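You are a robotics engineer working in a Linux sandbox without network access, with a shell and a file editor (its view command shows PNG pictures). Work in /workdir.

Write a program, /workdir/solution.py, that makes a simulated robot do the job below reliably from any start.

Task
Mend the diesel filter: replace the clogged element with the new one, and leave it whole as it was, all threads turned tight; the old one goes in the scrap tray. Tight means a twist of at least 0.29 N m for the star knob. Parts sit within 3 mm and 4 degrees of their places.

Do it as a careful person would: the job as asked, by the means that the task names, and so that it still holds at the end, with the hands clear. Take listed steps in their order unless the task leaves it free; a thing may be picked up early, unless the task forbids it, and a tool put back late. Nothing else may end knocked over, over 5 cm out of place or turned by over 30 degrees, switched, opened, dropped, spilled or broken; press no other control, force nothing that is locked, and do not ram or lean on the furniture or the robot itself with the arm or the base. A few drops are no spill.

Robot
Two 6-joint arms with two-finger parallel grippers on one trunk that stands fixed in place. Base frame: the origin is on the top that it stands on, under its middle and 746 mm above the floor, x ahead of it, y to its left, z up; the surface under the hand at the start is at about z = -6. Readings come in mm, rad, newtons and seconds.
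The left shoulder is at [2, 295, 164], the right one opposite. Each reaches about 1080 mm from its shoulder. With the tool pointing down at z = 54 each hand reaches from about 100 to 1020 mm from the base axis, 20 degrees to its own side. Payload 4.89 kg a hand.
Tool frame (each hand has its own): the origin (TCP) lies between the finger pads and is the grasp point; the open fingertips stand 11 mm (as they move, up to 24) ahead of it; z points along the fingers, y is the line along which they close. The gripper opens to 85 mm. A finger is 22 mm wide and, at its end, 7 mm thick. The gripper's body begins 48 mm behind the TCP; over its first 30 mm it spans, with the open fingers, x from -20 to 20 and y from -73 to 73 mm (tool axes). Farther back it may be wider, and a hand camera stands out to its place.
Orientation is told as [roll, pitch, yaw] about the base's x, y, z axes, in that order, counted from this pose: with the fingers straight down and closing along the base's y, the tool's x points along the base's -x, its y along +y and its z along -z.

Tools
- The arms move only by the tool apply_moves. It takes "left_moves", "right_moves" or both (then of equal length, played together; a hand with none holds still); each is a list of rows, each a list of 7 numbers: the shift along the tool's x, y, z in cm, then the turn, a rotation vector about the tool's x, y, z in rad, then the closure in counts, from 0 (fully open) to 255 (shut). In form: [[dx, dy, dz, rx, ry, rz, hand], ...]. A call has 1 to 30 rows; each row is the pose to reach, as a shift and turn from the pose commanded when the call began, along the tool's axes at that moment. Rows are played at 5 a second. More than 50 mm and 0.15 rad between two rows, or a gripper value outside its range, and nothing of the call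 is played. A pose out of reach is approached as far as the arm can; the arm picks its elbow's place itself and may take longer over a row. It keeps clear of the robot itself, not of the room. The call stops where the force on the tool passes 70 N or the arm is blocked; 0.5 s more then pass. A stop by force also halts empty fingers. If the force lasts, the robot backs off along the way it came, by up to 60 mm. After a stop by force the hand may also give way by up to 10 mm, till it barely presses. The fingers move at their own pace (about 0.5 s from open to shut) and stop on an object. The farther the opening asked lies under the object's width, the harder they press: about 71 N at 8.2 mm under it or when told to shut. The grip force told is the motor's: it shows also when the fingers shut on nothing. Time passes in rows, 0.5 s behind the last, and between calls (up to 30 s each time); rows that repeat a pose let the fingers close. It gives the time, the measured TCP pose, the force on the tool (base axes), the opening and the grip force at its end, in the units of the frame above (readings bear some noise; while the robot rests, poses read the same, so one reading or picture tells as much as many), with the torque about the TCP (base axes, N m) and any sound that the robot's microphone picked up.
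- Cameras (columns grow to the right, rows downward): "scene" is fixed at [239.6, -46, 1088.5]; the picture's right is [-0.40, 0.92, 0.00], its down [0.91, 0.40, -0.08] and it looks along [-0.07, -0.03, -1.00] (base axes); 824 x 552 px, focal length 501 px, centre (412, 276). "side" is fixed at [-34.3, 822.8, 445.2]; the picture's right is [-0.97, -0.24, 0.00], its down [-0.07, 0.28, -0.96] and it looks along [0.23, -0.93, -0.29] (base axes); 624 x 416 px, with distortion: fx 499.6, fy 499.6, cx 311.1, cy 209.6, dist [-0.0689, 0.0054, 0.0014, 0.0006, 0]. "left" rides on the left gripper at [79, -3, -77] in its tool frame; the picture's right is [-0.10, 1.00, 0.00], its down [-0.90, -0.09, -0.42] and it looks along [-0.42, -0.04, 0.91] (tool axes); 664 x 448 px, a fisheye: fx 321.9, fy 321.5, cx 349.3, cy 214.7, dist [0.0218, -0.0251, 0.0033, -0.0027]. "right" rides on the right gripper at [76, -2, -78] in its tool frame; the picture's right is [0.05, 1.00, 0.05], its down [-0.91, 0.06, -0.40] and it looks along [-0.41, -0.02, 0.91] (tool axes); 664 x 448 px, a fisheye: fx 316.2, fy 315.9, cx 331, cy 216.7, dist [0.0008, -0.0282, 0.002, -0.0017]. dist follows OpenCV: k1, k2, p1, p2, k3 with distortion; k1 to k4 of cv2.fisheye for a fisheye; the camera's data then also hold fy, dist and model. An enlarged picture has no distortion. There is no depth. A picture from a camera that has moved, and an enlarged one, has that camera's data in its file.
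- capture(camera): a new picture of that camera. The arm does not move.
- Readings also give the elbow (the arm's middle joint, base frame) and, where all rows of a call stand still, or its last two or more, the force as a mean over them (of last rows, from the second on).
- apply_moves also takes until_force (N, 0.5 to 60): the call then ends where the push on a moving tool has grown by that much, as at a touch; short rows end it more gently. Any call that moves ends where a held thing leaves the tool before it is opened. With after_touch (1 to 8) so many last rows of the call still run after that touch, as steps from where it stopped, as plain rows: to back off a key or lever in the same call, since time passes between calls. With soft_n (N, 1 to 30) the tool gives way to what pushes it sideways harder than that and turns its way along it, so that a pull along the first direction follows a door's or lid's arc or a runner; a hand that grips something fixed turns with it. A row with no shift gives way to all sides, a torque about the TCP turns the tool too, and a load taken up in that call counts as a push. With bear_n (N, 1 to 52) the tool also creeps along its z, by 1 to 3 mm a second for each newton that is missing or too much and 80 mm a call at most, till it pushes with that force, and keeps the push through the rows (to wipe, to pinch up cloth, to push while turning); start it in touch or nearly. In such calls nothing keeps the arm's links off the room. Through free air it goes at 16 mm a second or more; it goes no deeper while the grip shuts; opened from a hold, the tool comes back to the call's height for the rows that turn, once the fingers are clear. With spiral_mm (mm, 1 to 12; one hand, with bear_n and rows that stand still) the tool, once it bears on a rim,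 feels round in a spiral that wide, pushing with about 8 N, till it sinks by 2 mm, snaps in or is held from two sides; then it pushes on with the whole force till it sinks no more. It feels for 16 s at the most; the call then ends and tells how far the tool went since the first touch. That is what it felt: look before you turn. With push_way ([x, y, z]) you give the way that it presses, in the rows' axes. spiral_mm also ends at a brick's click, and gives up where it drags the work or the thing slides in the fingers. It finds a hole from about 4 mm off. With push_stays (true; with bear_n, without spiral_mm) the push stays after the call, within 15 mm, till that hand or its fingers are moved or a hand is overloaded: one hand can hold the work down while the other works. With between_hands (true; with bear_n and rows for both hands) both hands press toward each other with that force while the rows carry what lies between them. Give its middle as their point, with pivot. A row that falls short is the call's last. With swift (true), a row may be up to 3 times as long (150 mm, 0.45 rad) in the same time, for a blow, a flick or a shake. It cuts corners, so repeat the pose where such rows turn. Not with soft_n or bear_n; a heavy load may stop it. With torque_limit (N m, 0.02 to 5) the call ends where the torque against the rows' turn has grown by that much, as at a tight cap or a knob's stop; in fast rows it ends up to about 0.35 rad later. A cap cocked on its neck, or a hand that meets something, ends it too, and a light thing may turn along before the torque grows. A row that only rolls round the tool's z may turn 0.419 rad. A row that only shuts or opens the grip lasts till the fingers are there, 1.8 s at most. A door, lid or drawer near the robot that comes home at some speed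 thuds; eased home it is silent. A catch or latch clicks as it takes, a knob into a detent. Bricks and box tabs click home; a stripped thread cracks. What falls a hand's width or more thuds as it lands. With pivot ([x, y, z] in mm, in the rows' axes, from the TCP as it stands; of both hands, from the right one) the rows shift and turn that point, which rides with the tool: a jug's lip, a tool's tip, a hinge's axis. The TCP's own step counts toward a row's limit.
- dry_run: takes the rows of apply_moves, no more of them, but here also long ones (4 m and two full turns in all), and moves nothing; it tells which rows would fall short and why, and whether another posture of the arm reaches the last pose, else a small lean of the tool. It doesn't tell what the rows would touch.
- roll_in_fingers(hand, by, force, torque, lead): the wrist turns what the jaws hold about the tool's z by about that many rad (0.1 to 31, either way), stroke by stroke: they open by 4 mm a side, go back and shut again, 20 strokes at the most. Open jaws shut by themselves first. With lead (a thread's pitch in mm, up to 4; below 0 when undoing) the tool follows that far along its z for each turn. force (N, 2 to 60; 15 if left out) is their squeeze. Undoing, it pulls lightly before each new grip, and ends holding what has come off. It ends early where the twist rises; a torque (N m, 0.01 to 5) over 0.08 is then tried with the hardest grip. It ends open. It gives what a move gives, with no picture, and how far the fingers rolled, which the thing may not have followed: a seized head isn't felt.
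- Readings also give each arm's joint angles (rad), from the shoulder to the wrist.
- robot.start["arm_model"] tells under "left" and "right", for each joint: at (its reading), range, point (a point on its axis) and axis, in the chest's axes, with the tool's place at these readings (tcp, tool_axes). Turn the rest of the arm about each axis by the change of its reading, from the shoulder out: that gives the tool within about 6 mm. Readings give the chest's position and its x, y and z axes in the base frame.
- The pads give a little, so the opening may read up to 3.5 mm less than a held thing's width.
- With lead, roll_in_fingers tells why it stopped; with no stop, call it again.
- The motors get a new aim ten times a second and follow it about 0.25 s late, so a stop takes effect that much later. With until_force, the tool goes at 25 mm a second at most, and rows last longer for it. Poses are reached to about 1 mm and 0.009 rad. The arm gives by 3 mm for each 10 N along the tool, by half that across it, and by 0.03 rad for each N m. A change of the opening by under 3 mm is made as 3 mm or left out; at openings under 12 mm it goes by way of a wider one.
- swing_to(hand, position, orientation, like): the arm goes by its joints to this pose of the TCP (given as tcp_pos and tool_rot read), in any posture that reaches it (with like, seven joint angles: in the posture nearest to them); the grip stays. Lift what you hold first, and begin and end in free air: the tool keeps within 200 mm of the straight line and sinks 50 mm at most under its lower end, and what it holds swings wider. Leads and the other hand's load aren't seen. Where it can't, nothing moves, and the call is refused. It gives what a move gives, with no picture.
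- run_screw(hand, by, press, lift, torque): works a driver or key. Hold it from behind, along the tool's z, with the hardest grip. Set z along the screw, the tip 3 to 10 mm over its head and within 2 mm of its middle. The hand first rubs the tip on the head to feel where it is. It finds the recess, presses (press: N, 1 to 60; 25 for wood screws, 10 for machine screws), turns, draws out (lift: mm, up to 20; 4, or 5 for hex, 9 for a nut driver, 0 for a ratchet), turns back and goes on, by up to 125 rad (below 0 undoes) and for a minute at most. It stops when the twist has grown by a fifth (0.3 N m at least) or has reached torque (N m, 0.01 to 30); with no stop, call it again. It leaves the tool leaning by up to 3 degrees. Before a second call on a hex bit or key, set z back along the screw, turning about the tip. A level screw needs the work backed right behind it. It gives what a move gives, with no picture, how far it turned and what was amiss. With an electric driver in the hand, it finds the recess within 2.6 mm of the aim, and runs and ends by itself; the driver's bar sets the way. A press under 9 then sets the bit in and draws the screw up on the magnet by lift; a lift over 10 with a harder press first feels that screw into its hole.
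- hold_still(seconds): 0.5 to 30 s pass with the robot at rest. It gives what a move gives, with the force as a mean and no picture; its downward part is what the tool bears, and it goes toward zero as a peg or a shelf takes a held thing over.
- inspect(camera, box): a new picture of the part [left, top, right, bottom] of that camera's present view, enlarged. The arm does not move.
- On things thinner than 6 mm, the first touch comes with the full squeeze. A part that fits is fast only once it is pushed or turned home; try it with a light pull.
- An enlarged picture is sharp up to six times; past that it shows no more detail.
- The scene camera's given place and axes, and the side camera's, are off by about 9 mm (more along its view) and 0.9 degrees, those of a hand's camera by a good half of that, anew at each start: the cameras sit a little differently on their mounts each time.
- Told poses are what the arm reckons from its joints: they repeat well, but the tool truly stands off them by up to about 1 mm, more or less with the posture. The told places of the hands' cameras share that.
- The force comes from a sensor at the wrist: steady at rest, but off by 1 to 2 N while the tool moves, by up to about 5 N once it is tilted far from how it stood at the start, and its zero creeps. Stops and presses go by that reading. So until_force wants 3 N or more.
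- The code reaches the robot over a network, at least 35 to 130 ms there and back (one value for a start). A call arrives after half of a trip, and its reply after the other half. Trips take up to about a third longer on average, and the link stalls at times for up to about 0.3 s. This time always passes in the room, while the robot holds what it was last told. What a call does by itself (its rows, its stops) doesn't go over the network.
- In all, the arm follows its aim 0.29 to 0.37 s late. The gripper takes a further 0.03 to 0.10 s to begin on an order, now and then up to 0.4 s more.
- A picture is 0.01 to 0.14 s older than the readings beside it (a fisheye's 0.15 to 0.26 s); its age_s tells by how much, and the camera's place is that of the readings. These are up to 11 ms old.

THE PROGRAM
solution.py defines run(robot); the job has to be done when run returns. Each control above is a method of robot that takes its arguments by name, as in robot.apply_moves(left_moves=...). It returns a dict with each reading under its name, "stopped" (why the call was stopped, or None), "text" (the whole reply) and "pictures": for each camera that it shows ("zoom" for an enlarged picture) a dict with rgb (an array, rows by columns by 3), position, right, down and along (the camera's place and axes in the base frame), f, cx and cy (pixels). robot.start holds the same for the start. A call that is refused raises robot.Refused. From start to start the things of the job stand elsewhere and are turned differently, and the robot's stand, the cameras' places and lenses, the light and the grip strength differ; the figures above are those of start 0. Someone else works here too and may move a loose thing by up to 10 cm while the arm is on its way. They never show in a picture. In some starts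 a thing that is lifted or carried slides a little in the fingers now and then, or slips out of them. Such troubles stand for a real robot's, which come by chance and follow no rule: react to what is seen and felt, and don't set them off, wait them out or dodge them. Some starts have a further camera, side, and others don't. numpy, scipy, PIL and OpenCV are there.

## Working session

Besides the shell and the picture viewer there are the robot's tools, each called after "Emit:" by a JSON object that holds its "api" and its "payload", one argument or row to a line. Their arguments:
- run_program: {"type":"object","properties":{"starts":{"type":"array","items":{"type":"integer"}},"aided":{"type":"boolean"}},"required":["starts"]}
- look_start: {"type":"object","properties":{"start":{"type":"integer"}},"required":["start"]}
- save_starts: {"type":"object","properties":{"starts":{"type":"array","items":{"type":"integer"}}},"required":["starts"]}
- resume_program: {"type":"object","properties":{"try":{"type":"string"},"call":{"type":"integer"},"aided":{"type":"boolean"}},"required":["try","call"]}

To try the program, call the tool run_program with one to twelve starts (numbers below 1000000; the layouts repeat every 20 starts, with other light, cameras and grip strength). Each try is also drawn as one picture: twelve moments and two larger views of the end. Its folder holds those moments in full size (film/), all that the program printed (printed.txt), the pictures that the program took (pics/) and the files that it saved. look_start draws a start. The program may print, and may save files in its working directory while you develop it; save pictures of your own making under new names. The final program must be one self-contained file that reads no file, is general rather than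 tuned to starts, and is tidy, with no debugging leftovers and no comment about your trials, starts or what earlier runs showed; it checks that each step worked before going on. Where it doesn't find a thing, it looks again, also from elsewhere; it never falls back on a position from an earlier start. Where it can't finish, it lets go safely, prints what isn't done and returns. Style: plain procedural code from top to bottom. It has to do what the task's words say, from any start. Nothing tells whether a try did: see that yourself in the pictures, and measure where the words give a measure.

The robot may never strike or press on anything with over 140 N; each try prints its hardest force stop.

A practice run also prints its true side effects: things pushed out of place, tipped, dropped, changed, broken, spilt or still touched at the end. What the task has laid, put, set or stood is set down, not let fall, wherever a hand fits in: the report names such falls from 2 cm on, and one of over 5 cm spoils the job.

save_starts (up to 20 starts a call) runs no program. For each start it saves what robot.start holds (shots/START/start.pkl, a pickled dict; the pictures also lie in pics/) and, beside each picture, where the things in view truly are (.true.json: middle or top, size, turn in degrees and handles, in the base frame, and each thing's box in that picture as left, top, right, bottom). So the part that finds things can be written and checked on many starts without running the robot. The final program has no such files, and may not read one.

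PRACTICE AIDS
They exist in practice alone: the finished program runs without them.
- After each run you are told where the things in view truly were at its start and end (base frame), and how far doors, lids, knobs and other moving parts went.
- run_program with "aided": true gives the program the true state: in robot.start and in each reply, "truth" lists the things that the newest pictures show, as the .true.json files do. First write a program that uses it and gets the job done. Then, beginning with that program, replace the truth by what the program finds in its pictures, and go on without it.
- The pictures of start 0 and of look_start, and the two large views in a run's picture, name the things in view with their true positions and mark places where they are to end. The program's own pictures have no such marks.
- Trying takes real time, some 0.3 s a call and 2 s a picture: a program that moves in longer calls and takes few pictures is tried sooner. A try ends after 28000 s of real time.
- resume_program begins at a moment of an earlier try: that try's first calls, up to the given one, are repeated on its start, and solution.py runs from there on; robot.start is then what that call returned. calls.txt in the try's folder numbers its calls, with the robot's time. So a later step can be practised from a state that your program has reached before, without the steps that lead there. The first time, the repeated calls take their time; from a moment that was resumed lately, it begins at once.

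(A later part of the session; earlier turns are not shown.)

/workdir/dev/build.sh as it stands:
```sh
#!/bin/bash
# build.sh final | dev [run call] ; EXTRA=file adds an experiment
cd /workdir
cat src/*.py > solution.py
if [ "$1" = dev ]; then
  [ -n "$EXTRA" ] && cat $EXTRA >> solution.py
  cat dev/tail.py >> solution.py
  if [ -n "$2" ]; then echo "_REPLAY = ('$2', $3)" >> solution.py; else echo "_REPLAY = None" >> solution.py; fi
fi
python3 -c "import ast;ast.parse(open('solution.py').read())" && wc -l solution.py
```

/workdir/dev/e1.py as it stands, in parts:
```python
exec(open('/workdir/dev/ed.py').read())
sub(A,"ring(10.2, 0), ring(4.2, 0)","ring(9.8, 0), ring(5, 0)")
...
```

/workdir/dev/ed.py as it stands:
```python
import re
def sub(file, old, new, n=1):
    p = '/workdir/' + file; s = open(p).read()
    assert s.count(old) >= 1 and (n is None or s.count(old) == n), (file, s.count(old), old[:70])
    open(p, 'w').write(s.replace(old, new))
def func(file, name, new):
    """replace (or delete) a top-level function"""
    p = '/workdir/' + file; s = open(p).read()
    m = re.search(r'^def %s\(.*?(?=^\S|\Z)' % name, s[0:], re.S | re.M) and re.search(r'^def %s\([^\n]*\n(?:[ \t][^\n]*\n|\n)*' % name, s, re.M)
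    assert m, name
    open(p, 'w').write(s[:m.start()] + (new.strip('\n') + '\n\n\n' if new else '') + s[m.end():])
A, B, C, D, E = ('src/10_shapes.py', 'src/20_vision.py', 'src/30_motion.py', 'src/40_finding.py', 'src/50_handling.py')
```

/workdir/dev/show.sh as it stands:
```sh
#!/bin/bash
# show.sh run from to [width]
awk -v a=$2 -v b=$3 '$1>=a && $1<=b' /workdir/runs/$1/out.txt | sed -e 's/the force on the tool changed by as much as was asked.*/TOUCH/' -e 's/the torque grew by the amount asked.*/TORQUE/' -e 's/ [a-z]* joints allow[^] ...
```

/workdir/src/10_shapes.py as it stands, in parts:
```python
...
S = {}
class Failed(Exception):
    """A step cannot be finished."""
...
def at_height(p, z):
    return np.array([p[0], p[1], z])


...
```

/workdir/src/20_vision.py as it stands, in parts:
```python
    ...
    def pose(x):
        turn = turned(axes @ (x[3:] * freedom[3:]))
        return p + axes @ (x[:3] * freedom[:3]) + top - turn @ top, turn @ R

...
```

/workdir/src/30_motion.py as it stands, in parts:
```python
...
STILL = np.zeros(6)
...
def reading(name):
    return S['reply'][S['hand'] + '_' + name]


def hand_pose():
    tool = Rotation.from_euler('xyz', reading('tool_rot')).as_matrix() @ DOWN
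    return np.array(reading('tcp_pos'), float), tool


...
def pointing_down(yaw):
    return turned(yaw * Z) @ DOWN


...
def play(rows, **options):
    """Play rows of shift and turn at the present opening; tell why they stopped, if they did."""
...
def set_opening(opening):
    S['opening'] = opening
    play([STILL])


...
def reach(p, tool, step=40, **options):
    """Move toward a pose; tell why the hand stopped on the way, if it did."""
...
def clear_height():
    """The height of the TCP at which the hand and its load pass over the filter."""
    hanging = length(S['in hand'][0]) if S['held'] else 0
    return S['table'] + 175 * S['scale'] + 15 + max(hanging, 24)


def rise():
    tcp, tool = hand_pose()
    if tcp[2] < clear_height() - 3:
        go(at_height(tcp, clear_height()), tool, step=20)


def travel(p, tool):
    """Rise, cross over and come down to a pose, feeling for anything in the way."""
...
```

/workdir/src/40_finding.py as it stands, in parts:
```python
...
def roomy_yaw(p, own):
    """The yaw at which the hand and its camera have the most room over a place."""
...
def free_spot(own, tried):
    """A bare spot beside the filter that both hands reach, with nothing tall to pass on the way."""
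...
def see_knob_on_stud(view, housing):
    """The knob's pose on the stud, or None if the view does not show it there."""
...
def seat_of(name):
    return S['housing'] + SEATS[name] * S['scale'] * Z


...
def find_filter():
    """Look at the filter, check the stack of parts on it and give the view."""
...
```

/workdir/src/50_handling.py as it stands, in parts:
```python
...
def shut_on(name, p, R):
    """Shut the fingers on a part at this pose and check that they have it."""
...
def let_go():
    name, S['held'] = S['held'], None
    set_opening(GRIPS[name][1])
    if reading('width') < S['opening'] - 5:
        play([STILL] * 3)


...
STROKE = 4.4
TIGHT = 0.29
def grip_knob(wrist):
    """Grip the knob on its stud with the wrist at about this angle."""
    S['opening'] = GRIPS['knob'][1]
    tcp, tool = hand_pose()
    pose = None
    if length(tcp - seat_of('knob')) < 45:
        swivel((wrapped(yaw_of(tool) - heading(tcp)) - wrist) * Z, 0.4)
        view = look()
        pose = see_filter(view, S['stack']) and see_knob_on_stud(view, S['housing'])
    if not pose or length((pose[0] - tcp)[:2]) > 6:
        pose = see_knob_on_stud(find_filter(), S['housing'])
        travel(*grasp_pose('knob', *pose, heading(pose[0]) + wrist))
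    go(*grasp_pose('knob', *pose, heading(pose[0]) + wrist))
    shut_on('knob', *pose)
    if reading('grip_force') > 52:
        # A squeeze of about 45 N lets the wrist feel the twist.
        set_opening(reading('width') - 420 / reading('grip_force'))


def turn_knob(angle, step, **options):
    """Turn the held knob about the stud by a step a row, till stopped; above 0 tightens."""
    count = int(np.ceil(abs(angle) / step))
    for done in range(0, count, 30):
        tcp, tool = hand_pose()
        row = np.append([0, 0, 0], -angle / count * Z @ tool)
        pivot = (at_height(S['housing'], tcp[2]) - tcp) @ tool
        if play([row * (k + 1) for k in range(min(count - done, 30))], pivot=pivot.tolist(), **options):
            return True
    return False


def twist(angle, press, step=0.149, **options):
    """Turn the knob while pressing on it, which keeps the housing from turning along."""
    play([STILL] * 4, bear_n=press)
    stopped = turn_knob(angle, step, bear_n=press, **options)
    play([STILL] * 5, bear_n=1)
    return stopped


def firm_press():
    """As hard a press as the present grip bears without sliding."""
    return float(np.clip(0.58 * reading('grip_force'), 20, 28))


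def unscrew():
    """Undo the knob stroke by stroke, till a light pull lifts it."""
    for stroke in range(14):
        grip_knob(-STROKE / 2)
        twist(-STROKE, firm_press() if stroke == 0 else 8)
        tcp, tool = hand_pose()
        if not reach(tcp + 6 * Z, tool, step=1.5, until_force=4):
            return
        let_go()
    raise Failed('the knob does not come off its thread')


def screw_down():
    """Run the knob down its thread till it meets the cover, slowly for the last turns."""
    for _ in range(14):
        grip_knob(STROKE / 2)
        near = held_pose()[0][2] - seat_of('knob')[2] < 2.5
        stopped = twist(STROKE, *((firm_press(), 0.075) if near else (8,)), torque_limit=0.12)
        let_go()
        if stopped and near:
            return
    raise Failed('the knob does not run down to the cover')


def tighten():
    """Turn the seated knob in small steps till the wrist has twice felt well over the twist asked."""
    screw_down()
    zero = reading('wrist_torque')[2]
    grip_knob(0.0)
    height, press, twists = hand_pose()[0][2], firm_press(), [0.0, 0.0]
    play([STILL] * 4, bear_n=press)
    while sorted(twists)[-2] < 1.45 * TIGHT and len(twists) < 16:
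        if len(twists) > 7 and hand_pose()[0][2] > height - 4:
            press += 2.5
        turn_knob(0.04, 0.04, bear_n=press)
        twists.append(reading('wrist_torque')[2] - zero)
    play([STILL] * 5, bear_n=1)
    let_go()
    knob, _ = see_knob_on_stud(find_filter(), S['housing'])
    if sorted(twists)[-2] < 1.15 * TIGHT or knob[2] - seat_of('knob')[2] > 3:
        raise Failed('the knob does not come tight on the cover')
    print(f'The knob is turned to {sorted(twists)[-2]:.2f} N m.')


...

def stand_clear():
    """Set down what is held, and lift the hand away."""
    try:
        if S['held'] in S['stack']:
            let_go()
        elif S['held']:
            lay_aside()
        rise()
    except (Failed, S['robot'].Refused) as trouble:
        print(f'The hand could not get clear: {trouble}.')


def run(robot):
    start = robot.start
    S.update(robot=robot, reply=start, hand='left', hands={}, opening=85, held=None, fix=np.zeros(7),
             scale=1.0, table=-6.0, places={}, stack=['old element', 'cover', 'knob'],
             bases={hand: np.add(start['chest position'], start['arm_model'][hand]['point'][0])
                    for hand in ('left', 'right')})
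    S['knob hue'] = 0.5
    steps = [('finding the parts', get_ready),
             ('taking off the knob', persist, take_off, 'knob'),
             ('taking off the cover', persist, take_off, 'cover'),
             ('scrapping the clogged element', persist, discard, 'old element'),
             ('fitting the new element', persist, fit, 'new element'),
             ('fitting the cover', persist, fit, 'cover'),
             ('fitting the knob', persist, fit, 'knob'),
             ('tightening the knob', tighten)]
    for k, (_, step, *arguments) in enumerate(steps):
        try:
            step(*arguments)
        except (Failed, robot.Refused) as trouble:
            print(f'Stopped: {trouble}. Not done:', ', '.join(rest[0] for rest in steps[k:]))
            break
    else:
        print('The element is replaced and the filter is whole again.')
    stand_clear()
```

```bash
cd /workdir && cp -r src dev/src_v2 && cat > /tmp/e.py <<'EOF'
exec(open('/workdir/dev/ed.py').read())
sub(E, """    shut_on('knob', *pose)
    if reading('grip_force') > 52:
        # A squeeze of about 45 N lets the wrist feel the twist.
        set_opening(reading('width') - 420 / reading('grip_force'))
""", """    shut_on('knob', *pose)
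    if reading('grip_force') > 52 and not S['slick']:
        # A squeeze of about 45 N lets the wrist feel the twist.
        set_opening(reading('width') - 420 / reading('grip_force'))
    S['grip height'] = hand_pose()[0][2]
    return pose[0][2] - seat_of('knob')[2] < 2.5


def pads_slid():
    \"\"\"Whether the pads have slid down the knob; if so, they squeeze their hardest from now on.\"\"\"
    slid = hand_pose()[0][2] < S['grip height'] - 3
    S['slick'] |= slid
    return slid
""")
sub(E, '''"""Grip the knob on its stud with the wrist at about this angle."""''', '''"""Grip the knob on its stud with the wrist at about this angle; tell whether it is near its seat."""''')
func(E, 'turn_knob', '''
def turn_knob(angles, **options):
    """Turn the held knob about the stud through these angles, till stopped; above 0 tightens."""
    tcp, tool = hand_pose()
    pivot = (at_height(S['housing'], tcp[2]) - tcp) @ tool
    return play(np.outer(angles, np.append([0, 0, 0], -Z @ tool)), pivot=pivot.tolist(), **options)
''')
func(E, 'twist', '''
def twist(angle, press, step=0.149, **options):
    """Turn the knob by a step a row while pressing on it, which keeps the housing from turning along."""
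    calls = 4 if press > 10 else 1
    angles = np.linspace(0, angle / calls, int(abs(angle) / calls / step) + 2)[1:]
    play([STILL] * 4, bear_n=press)
    for _ in range(calls):
        stopped = turn_knob(angles, bear_n=press, **options)
        if stopped or pads_slid():
            break
    play([STILL] * 5, bear_n=1)
    return stopped
''')
func(E, 'unscrew', '''
def unscrew():
    """Undo the knob stroke by stroke, till a light pull lifts it."""
    for stroke in range(16):
        may_be_tight = grip_knob(-STROKE / 2) and stroke == 0
        twist(-STROKE, firm_press() if may_be_tight else 8)
        tcp, tool = hand_pose()
        if not pads_slid() and not reach(tcp + 6 * Z, tool, step=1.5, until_force=4):
            return
        let_go()
    raise Failed('the knob does not come off its thread')
''')
func(E, 'screw_down', '''
def screw_down():
    """Run the knob down its thread till it meets the cover, slowly for the last turns."""
    for _ in range(18):
        near = grip_knob(STROKE / 2)
        press, step = (firm_press(), 0.075) if near else (8, 0.149)
        stopped = twist(STROKE, press, step, torque_limit=0.12)
        let_go()
        if stopped and near:
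            return
    raise Failed('the knob does not run down to the cover')


def wind_up():
    """Turn the seated knob in small steps till the twist is well over that asked; give the twist."""
    zero = reading('wrist_torque')[2]
    grip_knob(0.0)
    press, twists = firm_press(), [0.0]
    play([STILL] * 4, bear_n=press)
    for step in range(14):
        turn_knob([0.04], bear_n=press + 2.5 * max(step - 5, 0))
        twists.append(reading('wrist_torque')[2] - zero)
        # Only a twist that was felt twice counts.
        felt = sorted(twists)[-2]
        if felt > 1.45 * TIGHT or pads_slid():
            break
    play([STILL] * 5, bear_n=1)
    let_go()
    return felt
''')
func(E, 'tighten', '''
def tighten():
    screw_down()
    felt = wind_up()
    if felt < 1.45 * TIGHT and S['slick']:
        felt = wind_up()
    knob, _ = see_knob_on_stud(find_filter(), S['housing'])
    if felt < 1.15 * TIGHT or knob[2] - seat_of('knob')[2] > 3:
        raise Failed('the knob does not come tight on the cover')
    print(f'The knob is turned to {felt:.2f} N m.')
''')
func(E, 'stand_clear', '''
def stand_clear():
    """Set down what is held, and lift the hand away."""
    try:
        if S['held'] and S['held'] not in S['stack']:
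            spot = free_spot(S['held'], [])
            tool = pointing_down(roomy_yaw(spot, S['held']))
            travel(at_height(spot, clear_height()), tool)
            reach(spot + 20 * Z, tool, until_force=5)
        if S['held']:
            let_go()
        rise()
    except (Failed, S['robot'].Refused) as trouble:
        print(f'The hand could not get clear: {trouble}.')
''')
sub(E, """    S.update(robot=robot, reply=start, hand='left', hands={}, opening=85, held=None, fix=np.zeros(7),
             scale=1.0, table=-6.0, places={}, stack=['old element', 'cover', 'knob'],
             bases={hand: np.add(start['chest position'], start['arm_model'][hand]['point'][0])
                    for hand in ('left', 'right')})
    S['knob hue'] = 0.5
""", """    bases = {hand: np.add(start['chest position'], start['arm_model'][hand]['point'][0])
             for hand in ('left', 'right')}
    S.clear()
    S.update({'robot': robot, 'reply': start, 'bases': bases, 'hand': 'left', 'hands': {}, 'opening': 85,
              'held': None, 'slick': False, 'fix': np.zeros(7), 'scale': 1.0, 'table': -6.0,
              'knob hue': 0.5, 'places': {}, 'stack': ['old element', 'cover', 'knob']})
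""")
EOF
python3 /tmp/e.py; grep -n "twist(2.0" -B6 -A4 src/50_handling.py; grep -n "bear_n': 8}" runs/034_start74/out.txt | sed 's/  */ /g' | cut -c1-120 | head -4;  dev/show.sh 034_start74 285 330 130
```

```text
197-            break
198-        lift_off()
199-    else:
200-        raise Failed(f'the {name} does not go into its seat')
201-    S['stack'] = S['stack'] + [name]
202-    if name == 'knob':
203:        twist(2.0, 3, torque_limit=0.2)
204-    let_go()
205-    find_filter()
206-
207-
69: 42 74 . 4 {'bear_n': 8} [269.2, 12.6, 162.3] [0.007, 0.002, -2.901] F [-1.4, -0.4, 9.5] Tz 0.02 w 37.9 45.8 
70: 43 76 . 30 {'bear_n': 8} [267.8, 11.9, 163.3] [0.01, -0.002, 1.494] F [0.9, -3.7, 7.1] Tz -0.05 w 37.9 45.7 
82: 51 93 . 4 {'bear_n': 8} [267.3, 13.1, 163.8] [0.008, 0.0, -2.993] F [-0.6, -0.6, 6.2] Tz 0.02 w 37.9 46.3 
83: 52 95 . 30 {'bear_n': 8} [267.6, 14.4, 164.5] [0.009, -0.004, 1.4] F [-0.2, -2.3, 7.7] Tz -0.05 w 37.9 45.8 
285 582 . 29 {'bear_n': 26.506,'torque_limit': 0.12} [268.1,15.6,161.3] [-0.005,-0.017,-3.005] F [-3.4,2.5,27.6] Tz 0.01 w 37.7 45
286 588 . 5 {'bear_n': 1} [268.1,15.7,161.3] [-0.005,-0.017,-3.005] F [1.1,-3.6,0.3] Tz 0.0 w 37.7 45.7 
287 590 . 1 [268.2,16.6,161.2] [-0.009,-0.017,-3.011] F [-0.3,-0.3,0.5] Tz -0.01 w 64.4 0.0 
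287 591 > grip_knob 2.2
288 591 . 12 [268.2,16.5,160.9] [0.017,-0.005,1.412] F [-0.3,0.3,0.0] Tz 0.01 w 64.4 0.0 
289 594 = search [0.77]
289 594 = see_knob_on_stud gap 0.7 true 133.0 plate -145.0 knob -156.0
289 594 = see_filter ['new element','cover','knob'] True [268.6 15.09 -6.42] err [ 0.6 0.09 -1.42]
289 594 = see_knob_on_stud gap 0.7 true 133.0 plate -145.0 knob -156.0
290 594 . 2 [267.8,15.6,160.7] [0.003,-0.005,1.461] F [-0.1,0.3,0.1] Tz -0.01 w 64.4 0.1 
291 596 . 1 [268.8,15.3,161.3] [0.0,-0.005,1.463] F [2.8,0.5,2.1] Tz -0.03 w 37.9 45.4 
292 598 . 4 {'bear_n': 26.331999999999997} [268.8,15.3,161.3] [-0.002,-0.005,1.463] F [-2.2,5.6,27.5] Tz 0.0 w 37.7 45.9 
293 599 . 30 {'bear_n': 26.331999999999997,'torque_limit': 0.12} [267.9,14.4,160.9] [-0.005,-0.012,-0.777] F [-1.3,1.7,25.2] Tz 0.
294 606 . 29 {'bear_n': 26.331999999999997,'torque_limit': 0.12} [268.0,15.5,160.2] [-0.005,-0.019,-2.941] F [-4.6,2.8,28.3] Tz 0.
295 612 . 5 {'bear_n': 1} [268.0,15.6,160.2] [-0.003,-0.019,-2.941] F [-0.8,-2.8,2.3] Tz -0.01 w 37.7 45.5 
296 614 . 1 [267.8,16.5,159.4] [-0.012,-0.018,-2.941] F [0.1,0.6,0.6] Tz -0.01 w 64.4 0.0 
296 615 > grip_knob 2.2
297 615 . 11 [268.0,16.5,159.2] [0.022,-0.003,1.416] F [-0.1,-0.4,0.0] Tz -0.01 w 64.4 0.0 
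298 618 = search [0.78]
298 618 = see_knob_on_stud gap -0.3 true 132.0 plate -145.0 knob -49.0
298 618 = see_filter ['new element','cover','knob'] True [268.52 15.01 -6.42] err [ 0.52 0.01 -1.42]
298 618 = see_knob_on_stud gap -0.3 true 132.0 plate -145.0 knob -49.0
299 618 . 3 [267.9,15.2,159.9] [0.003,-0.003,1.537] F [-0.3,0.1,0.4] Tz -0.01 w 64.4 0.1 
300 620 . 1 [269.0,15.1,160.5] [0.0,-0.004,1.539] F [1.9,0.9,1.4] Tz 0.01 w 37.7 45.9 
301 621 . 4 {'bear_n': 26.621999999999996} [269.0,15.1,160.5] [0.002,-0.005,1.539] F [-1.5,5.6,25.8] Tz 0.02 w 37.7 45.3 
302 623 . 30 {'bear_n': 26.621999999999996,'torque_limit': 0.12} [268.9,14.6,160.3] [-0.002,-0.004,0.943] F [0.1,-0.8,-0.2] Tz -0.
303 625 . 5 {'bear_n': 1} [268.6,15.0,160.3] [0.0,-0.004,0.951] F [3.0,-2.8,-0.2] Tz -0.01 w 37.7 45.4 
304 627 . 1 [268.6,15.0,160.2] [0.002,-0.004,0.951] F [-0.3,0.6,0.6] Tz -0.01 w 64.4 0.1 
304 628 > grip_knob 0.0
305 628 . 5 [269.1,15.1,160.7] [-0.002,-0.004,-0.789] F [0.2,0.0,0.2] Tz -0.03 w 64.4 0.0 
306 630 = search [0.86]
306 630 = see_knob_on_stud gap -0.3 true 132.0 plate -145.0 knob -83.0
306 630 = see_filter ['new element','cover','knob'] True [267.94 15.14 -6.42] err [-0.06 0.14 -1.42]
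306 630 = see_knob_on_stud gap -0.3 true 132.0 plate -145.0 knob -83.0
307 630 . 2 [267.9,15.3,159.7] [0.0,-0.004,-0.871] F [-0.2,-0.2,0.4] Tz -0.01 w 64.4 0.0 
308 632 . 1 [267.7,14.9,160.2] [-0.004,0.003,-0.869] F [-3.6,0.6,-0.1] Tz 0.0 w 37.9 45.8 
309 634 . 4 {'bear_n': 26.563999999999997} [267.7,14.9,160.0] [-0.003,-0.002,-0.868] F [-6.2,5.2,25.5] Tz -0.03 w 37.9 46.1 
310 635 . 1 {'bear_n': 26.563999999999997} [267.7,14.8,160.0] [-0.002,0.0,-0.904] F [-6.4,6.0,25.7] Tz 0.22 w 37.9 45.7 
311 636 . 1 {'bear_n': 26.563999999999997} [267.6,14.9,159.9] [-0.002,-0.005,-0.939] F [-6.6,2.9,28.3] Tz 0.26 w 37.9 45.6 
312 637 . 1 {'bear_n': 26.563999999999997} [267.6,14.9,159.8] [-0.002,-0.005,-0.978] F [-6.2,6.3,26.1] Tz 0.32 w 37.9 45.6 
313 638 . 1 {'bear_n': 26.563999999999997} [267.6,14.9,159.8] [0.0,-0.004,-1.016] F [-6.9,3.1,29.0] Tz 0.33 w 37.9 45.4 
314 639 . 1 {'bear_n': 26.563999999999997} [267.6,14.9,159.7] [0.0,-0.005,-1.059] F [-5.3,1.8,25.5] Tz 0.37 w 37.9 45.6 
315 640 . 1 {'bear_n': 26.563999999999997} [267.6,14.8,159.6] [-0.003,-0.004,-1.096] F [-7.1,2.5,25.2] Tz 0.42 w 37.9 44.4 
316 640 . 1 {'bear_n': 29.063999999999997} [267.6,14.9,159.6] [-0.005,-0.004,-1.134] F [-11.1,3.3,29.3] Tz 0.39 w 37.9 45.6 
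317 641 . 1 {'bear_n': 31.563999999999997} [267.6,14.9,159.5] [-0.006,-0.004,-1.171] F [-7.5,3.9,31.3] Tz 0.5 w 37.9 44.6 
318 642 . 5 {'bear_n': 1} [267.7,14.9,159.4] [-0.003,0.003,-1.183] F [-4.2,-1.0,0.1] Tz 0.24 w 37.9 43.8 
319 644 . 1 [267.7,14.9,159.4] [-0.005,0.003,-1.183] F [-0.2,0.3,0.0] Tz -0.02 w 64.4 0.1 
319 646 > find_filter
320 646 . 4 [268.5,14.9,201.3] [-0.005,0.003,-1.192] F [0.1,0.6,-0.1] Tz -0.02 w 64.4 0.0 
321 647 . 5 [302.7,-20.9,211.0] [0.002,0.005,-0.799] F [-0.3,1.1,-0.6] Tz -0.02 w 64.4 0.0 
322 649 = search [0.83]
322 649 = see_knob_on_stud gap 0.5 true 132.0 plate -145.0 knob -101.0
322 649 = see_filter ['new element','cover','knob'] True [268.35 15.58 -6.42] err [ 0.35 -0.42 -1.42]
322 649 = see_knob_on_stud gap 0.5 true 132.0 plate -145.0 knob -101.0
322 649 > stand_clear
```

```bash
cd /workdir && cat > /tmp/e.py <<'EOF'
exec(open('/workdir/dev/ed.py').read())
sub(E, """    S['grip height'] = hand_pose()[0][2]
    return pose[0][2] - seat_of('knob')[2] < 2.5
""", """    return pose[0][2] - seat_of('knob')[2] < 2.5


def bear_down(press):
    \"\"\"Press on the held knob, which keeps the housing from turning along.\"\"\"
    S['grip height'] = hand_pose()[0][2]
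    play([STILL] * 4, bear_n=press)
""")
sub(E, """    play([STILL] * 4, bear_n=press)
    for """, """    bear_down(press)
    for """, 2)
sub(E, '"""Turn the knob by a step a row while pressing on it, which keeps the housing from turning along."""', '"""Turn the knob by a step a row while pressing on it; tell why it stopped, if it did."""')
EOF
python3 /tmp/e.py; dev/build.sh dev
```

```text
1591 solution.py
```

Emit:
{"api": "run_program", "payload": {
  "starts": [73,76,77,78,79,80,81,82],
  "aided": true
}}

```text
start 73: the program ran to its end; ended at 811 s after 371 calls; force stops 0; side effects: none; picture: runs/035_start73/film.png
truly, at the start (base frame, mm): diesel filter housing middle [218.0, -34.0, 75.0], turned -107.0 degrees; element middle [219.0, -264.0, 36.0], turned -7.0 degrees; filter cover middle [218.0, -34.0, 110.0], turned -107.0 degrees; star knob middle [219.0, -33.0, 152.0], turned 82.0 degrees; scrap top [245.0, 253.0, -4.0], turned -77.0 degrees; leaflet middle [473.0, 105.0, 126.0], turned -82.0 degrees; diesel element carton middle [483.0, 408.0, 39.0], turned 145.0 degrees
truly, at the end (base frame, mm): diesel filter housing middle [220.0, -36.0, 75.0], turned -51.0 degrees; element middle [220.0, -37.0, 71.0], turned 43.0 degrees; filter cover middle [281.0, -190.0, 21.0], turned 13.0 degrees; star knob middle [306.0, 101.0, 5.0], turned 47.0 degrees; clogged element middle [244.0, 253.0, 40.0], turned 73.0 degrees; scrap top [245.0, 253.0, -4.0], turned -77.0 degrees
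Trying again: the cover slipped out of the fingers.
Trying again: the cover lies so that it cannot be gripped.
Trying again: the cover lies so that it cannot be gripped.
Trying again: the cover lies so that it cannot be gripped.
Trying again: the cover lies so that it cannot be gripped.
Stopped: the cover lies so that it cannot be gripped. Not done: fitting the cover, fitting the knob, tightening the knob
calls 371 cpu 75

start 76: the program ran to its end; ended at 602 s after 298 calls; force stops 0; side effects: none; picture: runs/035_start76/film.png
truly, at the start (base frame, mm): diesel filter housing middle [308.0, -144.0, 83.0], turned -116.0 degrees; element middle [255.0, -344.0, 43.0], turned -178.0 degrees; filter cover middle [308.0, -144.0, 119.0], turned -116.0 degrees; star knob middle [307.0, -144.0, 162.0], turned 121.0 degrees; scrap top [316.0, 193.0, 3.0], turned -93.0 degrees; leaflet middle [554.0, -71.0, 134.0], turned -101.0 degrees; scrap tray middle [316.0, 193.0, 16.0], turned -93.0 degrees
truly, at the end (base frame, mm): diesel filter housing middle [309.0, -144.0, 83.0], turned -116.0 degrees; element middle [309.0, -144.0, 79.0], turned -109.0 degrees; filter cover middle [309.0, -144.0, 119.0], turned -122.0 degrees; star knob middle [309.0, -145.0, 160.0], turned -71.0 degrees; clogged element middle [315.0, 192.0, 47.0], turned 22.0 degrees; scrap top [316.0, 193.0, 3.0], turned -93.0 degrees; leaflet middle [554.0, -71.0, 134.0], turned -101.0 degrees; scrap tray middle [316.0, 193.0, 16.0], turned -93.0 degrees
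The knob is turned to 0.49 N m.
The element is replaced and the filter is whole again.
calls 298 cpu 21

start 77: the program ran to its end; ended at 644 s after 341 calls; force stops 0; side effects: none; picture: runs/035_start77/film.png
truly, at the start (base frame, mm): diesel filter housing middle [383.0, -94.0, 68.0], turned -74.0 degrees; element middle [227.0, -194.0, 32.0], turned 17.0 degrees; filter cover middle [383.0, -94.0, 100.0], turned -74.0 degrees; star knob middle [383.0, -95.0, 139.0], turned -82.0 degrees; scrap top [290.0, 161.0, -4.0], turned -79.0 degrees; leaflet middle [596.0, -28.0, 126.0], turned -90.0 degrees; diesel element carton middle [507.0, 275.0, 40.0], turned 180.0 degrees; fuse chart middle [876.0, -200.0, 122.0], turned 84.0 degrees; scrap tray middle [290.0, 161.0, 9.0], turned -79.0 degrees
truly, at the end (base frame, mm): diesel filter housing middle [386.0, -104.0, 68.0], turned -74.0 degrees; element middle [385.0, -103.0, 64.0], turned 63.0 degrees; filter cover middle [386.0, -104.0, 100.0], turned -72.0 degrees; star knob middle [385.0, -104.0, 137.0], turned -108.0 degrees; clogged element middle [290.0, 160.0, 36.0], turned 84.0 degrees; scrap top [290.0, 161.0, -4.0], turned -79.0 degrees; leaflet middle [596.0, -28.0, 126.0], turned -90.0 degrees; scrap tray middle [290.0, 161.0, 9.0], turned -79.0 degrees
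The knob is turned to 0.45 N m.
The element is replaced and the filter is whole again.
calls 341 cpu 22

start 78: the program ran to its end; ended at 535 s after 290 calls; force stops 0; side effects: none; picture: runs/035_start78/film.png
truly, at the start (base frame, mm): diesel filter housing middle [353.0, 24.0, 73.0], turned -110.0 degrees; element middle [273.0, -273.0, 36.0], turned 141.0 degrees; filter cover middle [353.0, 24.0, 106.0], turned -110.0 degrees; star knob middle [354.0, 25.0, 146.0], turned 39.0 degrees; scrap top [299.0, 245.0, -1.0], turned -86.0 degrees; terminal spray can middle [807.0, 534.0, 104.0], turned 129.0 degrees; diesel element carton middle [448.0, 451.0, 44.0], turned -113.0 degrees; leaflet middle [621.0, -15.0, 118.0], turned -82.0 degrees; fuse chart middle [920.0, 19.0, 132.0], turned 97.0 degrees
truly, at the end (base frame, mm): diesel filter housing middle [354.0, 17.0, 73.0], turned -113.0 degrees; element middle [355.0, 17.0, 69.0], turned -175.0 degrees; filter cover middle [355.0, 16.0, 106.0], turned -114.0 degrees; star knob middle [355.0, 16.0, 144.0], turned -54.0 degrees; clogged element middle [298.0, 245.0, 40.0], turned -82.0 degrees; scrap top [299.0, 245.0, -1.0], turned -86.0 degrees; leaflet middle [621.0, -15.0, 118.0], turned -82.0 degrees; scrap tray middle [299.0, 245.0, 12.0], turned -86.0 degrees
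The knob is turned to 0.51 N m.
The element is replaced and the filter is whole again.
calls 290 cpu 21

start 79: the program ran to its end; ended at 609 s after 312 calls; force stops 0; side effects: none; picture: runs/035_start79/film.png
truly, at the start (base frame, mm): diesel filter housing middle [226.0, -102.0, 70.0], turned -56.0 degrees; element middle [217.0, -286.0, 33.0], turned -141.0 degrees; filter cover middle [226.0, -102.0, 103.0], turned -56.0 degrees; star knob middle [225.0, -102.0, 144.0], turned 165.0 degrees; scrap top [260.0, 233.0, -4.0], turned -102.0 degrees; leaflet middle [523.0, -1.0, 133.0], turned -81.0 degrees
truly, at the end (base frame, mm): diesel filter housing middle [201.0, -95.0, 70.0], turned -58.0 degrees; element middle [201.0, -95.0, 66.0], turned -78.0 degrees; filter cover middle [201.0, -95.0, 103.0], turned -52.0 degrees; star knob middle [201.0, -96.0, 142.0], turned -81.0 degrees; clogged element middle [260.0, 233.0, 37.0], turned 100.0 degrees; scrap top [260.0, 233.0, -4.0], turned -102.0 degrees; leaflet middle [523.0, -1.0, 133.0], turned -81.0 degrees; scrap tray middle [260.0, 233.0, 9.0], turned -102.0 degrees
The knob is turned to 0.45 N m.
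The element is replaced and the filter is whole again.
calls 312 cpu 30

start 80: the program ran to its end; ended at 597 s after 303 calls; force stops 0; side effects: none; picture: runs/035_start80/film.png
truly, at the start (base frame, mm): diesel filter housing middle [214.0, -53.0, 75.0], turned -177.0 degrees; element middle [91.0, -223.0, 36.0], turned 20.0 degrees; filter cover middle [214.0, -53.0, 109.0], turned -177.0 degrees; star knob middle [213.0, -53.0, 150.0], turned -124.0 degrees; scrap top [251.0, 182.0, -2.0], turned -93.0 degrees; leaflet middle [516.0, -66.0, 122.0], turned -92.0 degrees; diesel element carton middle [542.0, 360.0, 46.0], turned 138.0 degrees
truly, at the end (base frame, mm): diesel filter housing middle [214.0, -54.0, 75.0], turned -177.0 degrees; element middle [214.0, -55.0, 70.0], turned 62.0 degrees; filter cover middle [214.0, -54.0, 109.0], turned 175.0 degrees; star knob middle [215.0, -53.0, 148.0], turned 57.0 degrees; clogged element middle [252.0, 182.0, 40.0], turned -32.0 degrees; scrap top [251.0, 182.0, -2.0], turned -93.0 degrees; leaflet middle [516.0, -66.0, 122.0], turned -92.0 degrees; scrap tray middle [251.0, 182.0, 11.0], turned -93.0 degrees
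The knob is turned to 0.45 N m.
The element is replaced and the filter is whole again.
calls 303 cpu 22

start 81: the program ran to its end; ended at 696 s after 337 calls; force stops 0; side effects: none; picture: runs/035_start81/film.png
truly, at the start (base frame, mm): diesel filter housing middle [142.0, -109.0, 69.0], turned -101.0 degrees; element middle [-1.0, -276.0, 32.0], turned -147.0 degrees; filter cover middle [142.0, -109.0, 101.0], turned -101.0 degrees; star knob middle [141.0, -109.0, 140.0], turned -168.0 degrees; scrap top [223.0, 211.0, -4.0], turned -110.0 degrees; leaflet middle [436.0, -132.0, 120.0], turned -99.0 degrees
truly, at the end (base frame, mm): diesel filter housing middle [135.0, -107.0, 69.0], turned -102.0 degrees; element middle [135.0, -107.0, 64.0], turned -144.0 degrees; filter cover middle [135.0, -108.0, 101.0], turned -91.0 degrees; star knob middle [134.0, -107.0, 139.0], turned 164.0 degrees; clogged element middle [223.0, 211.0, 36.0], turned 37.0 degrees; scrap top [223.0, 211.0, -4.0], turned -110.0 degrees; leaflet middle [436.0, -132.0, 120.0], turned -99.0 degrees; scrap tray middle [223.0, 211.0, 9.0], turned -110.0 degrees
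The knob is turned to 0.45 N m.
The element is replaced and the filter is whole again.
calls 337 cpu 30

start 82: the program ran to its end; ended at 624 s after 321 calls; force stops 0; side effects: none; picture: runs/035_start82/film.png
truly, at the start (base frame, mm): diesel filter housing middle [440.0, -43.0, 72.0], turned -92.0 degrees; element middle [217.0, -35.0, 36.0], turned 64.0 degrees; filter cover middle [440.0, -43.0, 103.0], turned -92.0 degrees; star knob middle [441.0, -43.0, 142.0], turned 52.0 degrees; scrap top [325.0, 226.0, 0.0], turned -103.0 degrees; leaflet middle [644.0, 50.0, 120.0], turned -91.0 degrees; diesel element carton middle [515.0, 458.0, 46.0], turned -119.0 degrees; scrap tray middle [325.0, 226.0, 13.0], turned -103.0 degrees
truly, at the end (base frame, mm): diesel filter housing middle [437.0, -42.0, 72.0], turned -94.0 degrees; element middle [437.0, -42.0, 68.0], turned 80.0 degrees; filter cover middle [437.0, -42.0, 103.0], turned -82.0 degrees; star knob middle [437.0, -43.0, 141.0], turned -93.0 degrees; clogged element middle [325.0, 226.0, 40.0], turned 2.0 degrees; scrap top [325.0, 226.0, 0.0], turned -103.0 degrees; leaflet middle [644.0, 50.0, 120.0], turned -91.0 degrees; scrap tray middle [325.0, 226.0, 13.0], turned -103.0 degrees
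Trying again: the cover slipped out of the fingers.
Trying again: the cover slipped out of the fingers.
The knob is turned to 0.48 N m.
The element is replaced and the filter is whole again.
calls 321 cpu 24
```

```bash
cd /workdir && grep -n "see_knob_on_stud" runs/035_start73/out.txt | sed 's/  */ /g' | cut -c1-90 | awk 'NR%2==0' | head -12; grep -n "!!\|see_loose\|> persist" runs/035_start73/out.txt | sed 's/  */ /g' | cut -c1-170 | head -40; dev/show.sh 035_start73 30 42 150
```

```text
51: 28 46 = see_knob_on_stud gap 1.1 true 140.0 plate -107.0 knob 82.0
70: 43 77 = see_knob_on_stud gap 1.3 true 141.0 plate -107.0 knob -30.0
84: 53 99 = see_knob_on_stud gap 2.3 true 142.0 plate -107.0 knob -139.0
98: 63 118 = see_knob_on_stud gap 3.2 true 142.0 plate -107.0 knob 112.0
112: 73 140 = see_knob_on_stud gap 3.9 true 143.0 plate -107.0 knob 3.0
126: 83 160 = see_knob_on_stud gap 4.8 true 144.0 plate -107.0 knob -106.0
140: 93 180 = see_knob_on_stud gap 5.7 true 145.0 plate -107.0 knob 146.0
154:103 200 = see_knob_on_stud gap 6.7 true 146.0 plate -107.0 knob 37.0
168:113 222 = see_knob_on_stud gap 7.5 true 147.0 plate -107.0 knob -73.0
181:122 243 = see_knob_on_stud gap 7.8 true 147.0 plate -93.0 knob -57.0
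193:130 261 = see_knob_on_stud gap 8.2 true 147.0 plate 127.0 knob 163.0
205:138 279 = see_knob_on_stud gap 8.0 true 147.0 plate -13.0 knob 23.0
39: 25 42 = see_loose new element True [ 219.62 -264.55 -6.9 ] [0. 0. 1.] err [ 0.62 -0.55 0.09] 0
41: 25 42 > persist knob
265:180 377 > persist cover
291:196 415 > persist old element
320:214 461 > persist new element
326:216 466 = see_loose new element True [ 219.74 -264.23 -6.91] [0. 0. 1.] err [ 0.74 -0.23 0.07] 0
330:219 472 = see_loose new element True [ 219.55 -264.07 -6.78] [0. 0. 1.] err [ 0.55 -0.07 0.21] 0
335:222 475 = see_loose new element True [ 219.74 -263.78 -6.7 ] [0. 0. 1.] err [0.74 0.22 0.29] 0
356:235 502 > persist cover
362:237 504 = see_loose cover True [ 309.33 -200.18 -6.93] [0. 0. 1.] err [-0.67 -0.18 0.87] 0
366:240 510 = see_loose cover True [ 309.79 -199.91 -6.85] [0. 0. 1.] err [-0.21 0.09 0.95] 0
371:243 514 = see_loose cover True [ 309.78 -200.24 -6.73] [0. 0. 1.] err [-0.22 -0.24 1.07] 0
377:246 520 !! find_filter Failed('the cover slipped out of the fingers')
394:253 530 = see_loose cover True [ 280.19 -189.6 54.2 ] [ 0.05 -0.06 -1. ] err [ 0.78 -1.34 4.51] 180
399:256 541 = see_loose cover True [ 280.67 -189.8 52.43] [-0.01 -0. -1. ] err [-0.5 0.16 2.63] 180
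406:259 555 !! come_down_on Failed('the cover lies so that it cannot be gripped')
428:270 573 = see_loose cover True [ 277.32 -188.2 48.23] [ 0.46 -0.26 -0.85] err [ 9.53 -5.63 2.75] 180
433:273 581 = see_loose cover True [ 280.52 -189.87 52.93] [-0.03 0.01 -1. ] err [-1.21 0.4 3.15] 180
439:276 587 = see_loose cover True [ 280.33 -189.8 52.66] [-0.01 -0.01 -1. ] err [-1. -0.04 2.86] 180
444:279 595 = see_loose cover True [ 280.74 -189.75 52.21] [-0.01 -0. -1. ] err [-0.46 0.18 2.41] 180
451:282 608 !! come_down_on Failed('the cover lies so that it cannot be gripped')
473:293 625 = see_loose cover True [ 276.53 -187.9 50.37] [ 0.49 -0.25 -0.83] err [ 9.67 -5.19 5.37] 180
478:296 633 = see_loose cover True [ 271.34 -185.22 47.76] [ 0.69 -0.33 -0.64] err [10.17 -4.85 8.22] 180
485:299 650 !! come_down_on Failed('the cover lies so that it cannot be gripped')
507:310 668 = see_loose cover True [ 276.96 -187.88 51.9 ] [ 0.43 -0.21 -0.88] err [ 8.31 -3.96 5.61] 180
512:313 676 = see_loose cover True [ 271.35 -185.31 47.17] [ 0.7 -0.34 -0.62] err [10.6 -5.15 8.21] 180
519:316 688 !! come_down_on Failed('the cover lies so that it cannot be gripped')
541:327 706 = see_loose cover True [ 276.8 -188.2 51.07] [ 0.44 -0.23 -0.87] err [ 8.39 -4.74 5.01] 180
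546:330 714 = see_loose cover True [ 281.2 -190.11 51.14] [-0. -0. -1.] err [ 0.19 -0.14 1.34] 180
552:333 719 = see_loose cover True [ 276.85 -187.87 49.98] [ 0.48 -0.25 -0.84] err [ 9.66 -5.02 4.75] 180
557:336 728 = see_loose cover True [ 281.22 -189.96 51.07] [ 0. -0. -1.] err [ 0.25 -0. 1.27] 180
563:339 733 = see_loose cover True [ 276.76 -187.74 50.91] [ 0.45 -0.24 -0.86] err [ 8.81 -4.59 5.17] 180
568:342 742 = see_loose cover True [ 281.03 -189.92 52.18] [-0.01 0. -1. ] err [-0.18 0.15 2.38] 180
574:345 747 = see_loose cover True [ 276.5 -188.31 50.7 ] [ 0.47 -0.22 -0.85] err [ 9.02 -4.7 5.09] 180
579:348 755 = see_loose cover True [ 281. -189.96 50.93] [-0. -0. -1.] err [-0.07 -0. 1.14] 180
585:351 761 = see_loose cover True [ 277.31 -188.05 49.17] [ 0.44 -0.22 -0.87] err [ 8.86 -4.51 3.07] 180
590:354 769 = see_loose cover True [ 280.54 -190.13 52.7 ] [ 0. 0.03 -1. ] err [-0.45 0.71 2.92] 180
596:357 774 = see_loose cover True [ 276.63 -187.86 49.6 ] [ 0.47 -0.26 -0.85] err [ 9.1 -5.22 4.24] 180
601:360 782 = see_loose cover True [ 280.99 -190.07 51.21] [ 0. 0. -1.] err [-0. -0.06 1.41] 180
607:363 788 = see_loose cover True [ 277.01 -188.03 50.33] [ 0.42 -0.25 -0.87] err [ 8.02 -5.16 4.15] 180
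 30 51 . 3 {'uf': 8} [218.2,-34.2,171.3] [0.003,-0.002,2.927] F [0.0,0.8,0.1] Tz 0.02 w 64.5 0.0 
 31 54 . 2 [218.2,-34.2,171.4] [0.003,-0.002,2.927] F [-0.1,0.9,0.2] Tz 0.02 w 64.5 0.1 
 32 55 . 1 [218.3,-33.7,171.6] [0.002,-0.001,2.922] F [0.1,5.6,0.6] Tz 0.0 w 40.5 79.5 
 33 57 . 1 [218.3,-33.6,171.6] [0.004,-0.001,2.922] F [0.1,1.3,-0.2] Tz 0.01 w 40.5 34.4 
 34 59 . 4 {'bear_n': 20.0} [218.9,-33.4,169.7] [0.002,-0.001,2.922] F [1.5,4.6,18.2] Tz 0.02 w 40.0 32.3 
 35 61 . 8 {'bear_n': 20.0} [218.0,-33.3,169.3] [0.003,0.0,-2.264] F [-3.0,5.4,19.0] Tz -0.05 w 40.0 31.5 
 36 63 . 8 {'bear_n': 20.0} [217.4,-34.3,169.3] [0.002,0.002,-1.164] F [-6.4,5.5,20.2] Tz -0.04 w 40.0 32.2 
 37 66 . 8 {'bear_n': 20.0} [217.9,-35.4,169.6] [0.002,0.002,-0.066] F [-7.5,3.8,18.1] Tz -0.02 w 40.0 31.3 
 38 68 . 8 {'bear_n': 20.0} [219.6,-34.9,169.7] [0.004,0.003,1.037] F [-10.6,0.5,19.2] Tz -0.04 w 40.0 31.8 
 39 70 . 5 {'bear_n': 1} [220.4,-34.6,169.6] [0.002,0.004,1.039] F [-3.3,-3.0,0.9] Tz -0.02 w 40.0 31.4 
 40 72 . 5 {'uf': 4} [221.1,-34.0,169.7] [0.002,0.004,1.039] F [0.4,0.8,0.5] Tz 0.0 w 40.0 31.3 row 3: TOUCH
 41 73 . 1 [222.1,-33.9,169.5] [0.002,0.004,1.039] F [-0.2,0.3,0.1] Tz -0.01 w 64.0 0.1 
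 41 74 > grip_knob -2.2
 42 74 . 11 [221.8,-34.0,169.1] [-0.002,0.002,3.142] F [0.5,0.0,-0.8] Tz 0.01 w 64.0 0.0 
```

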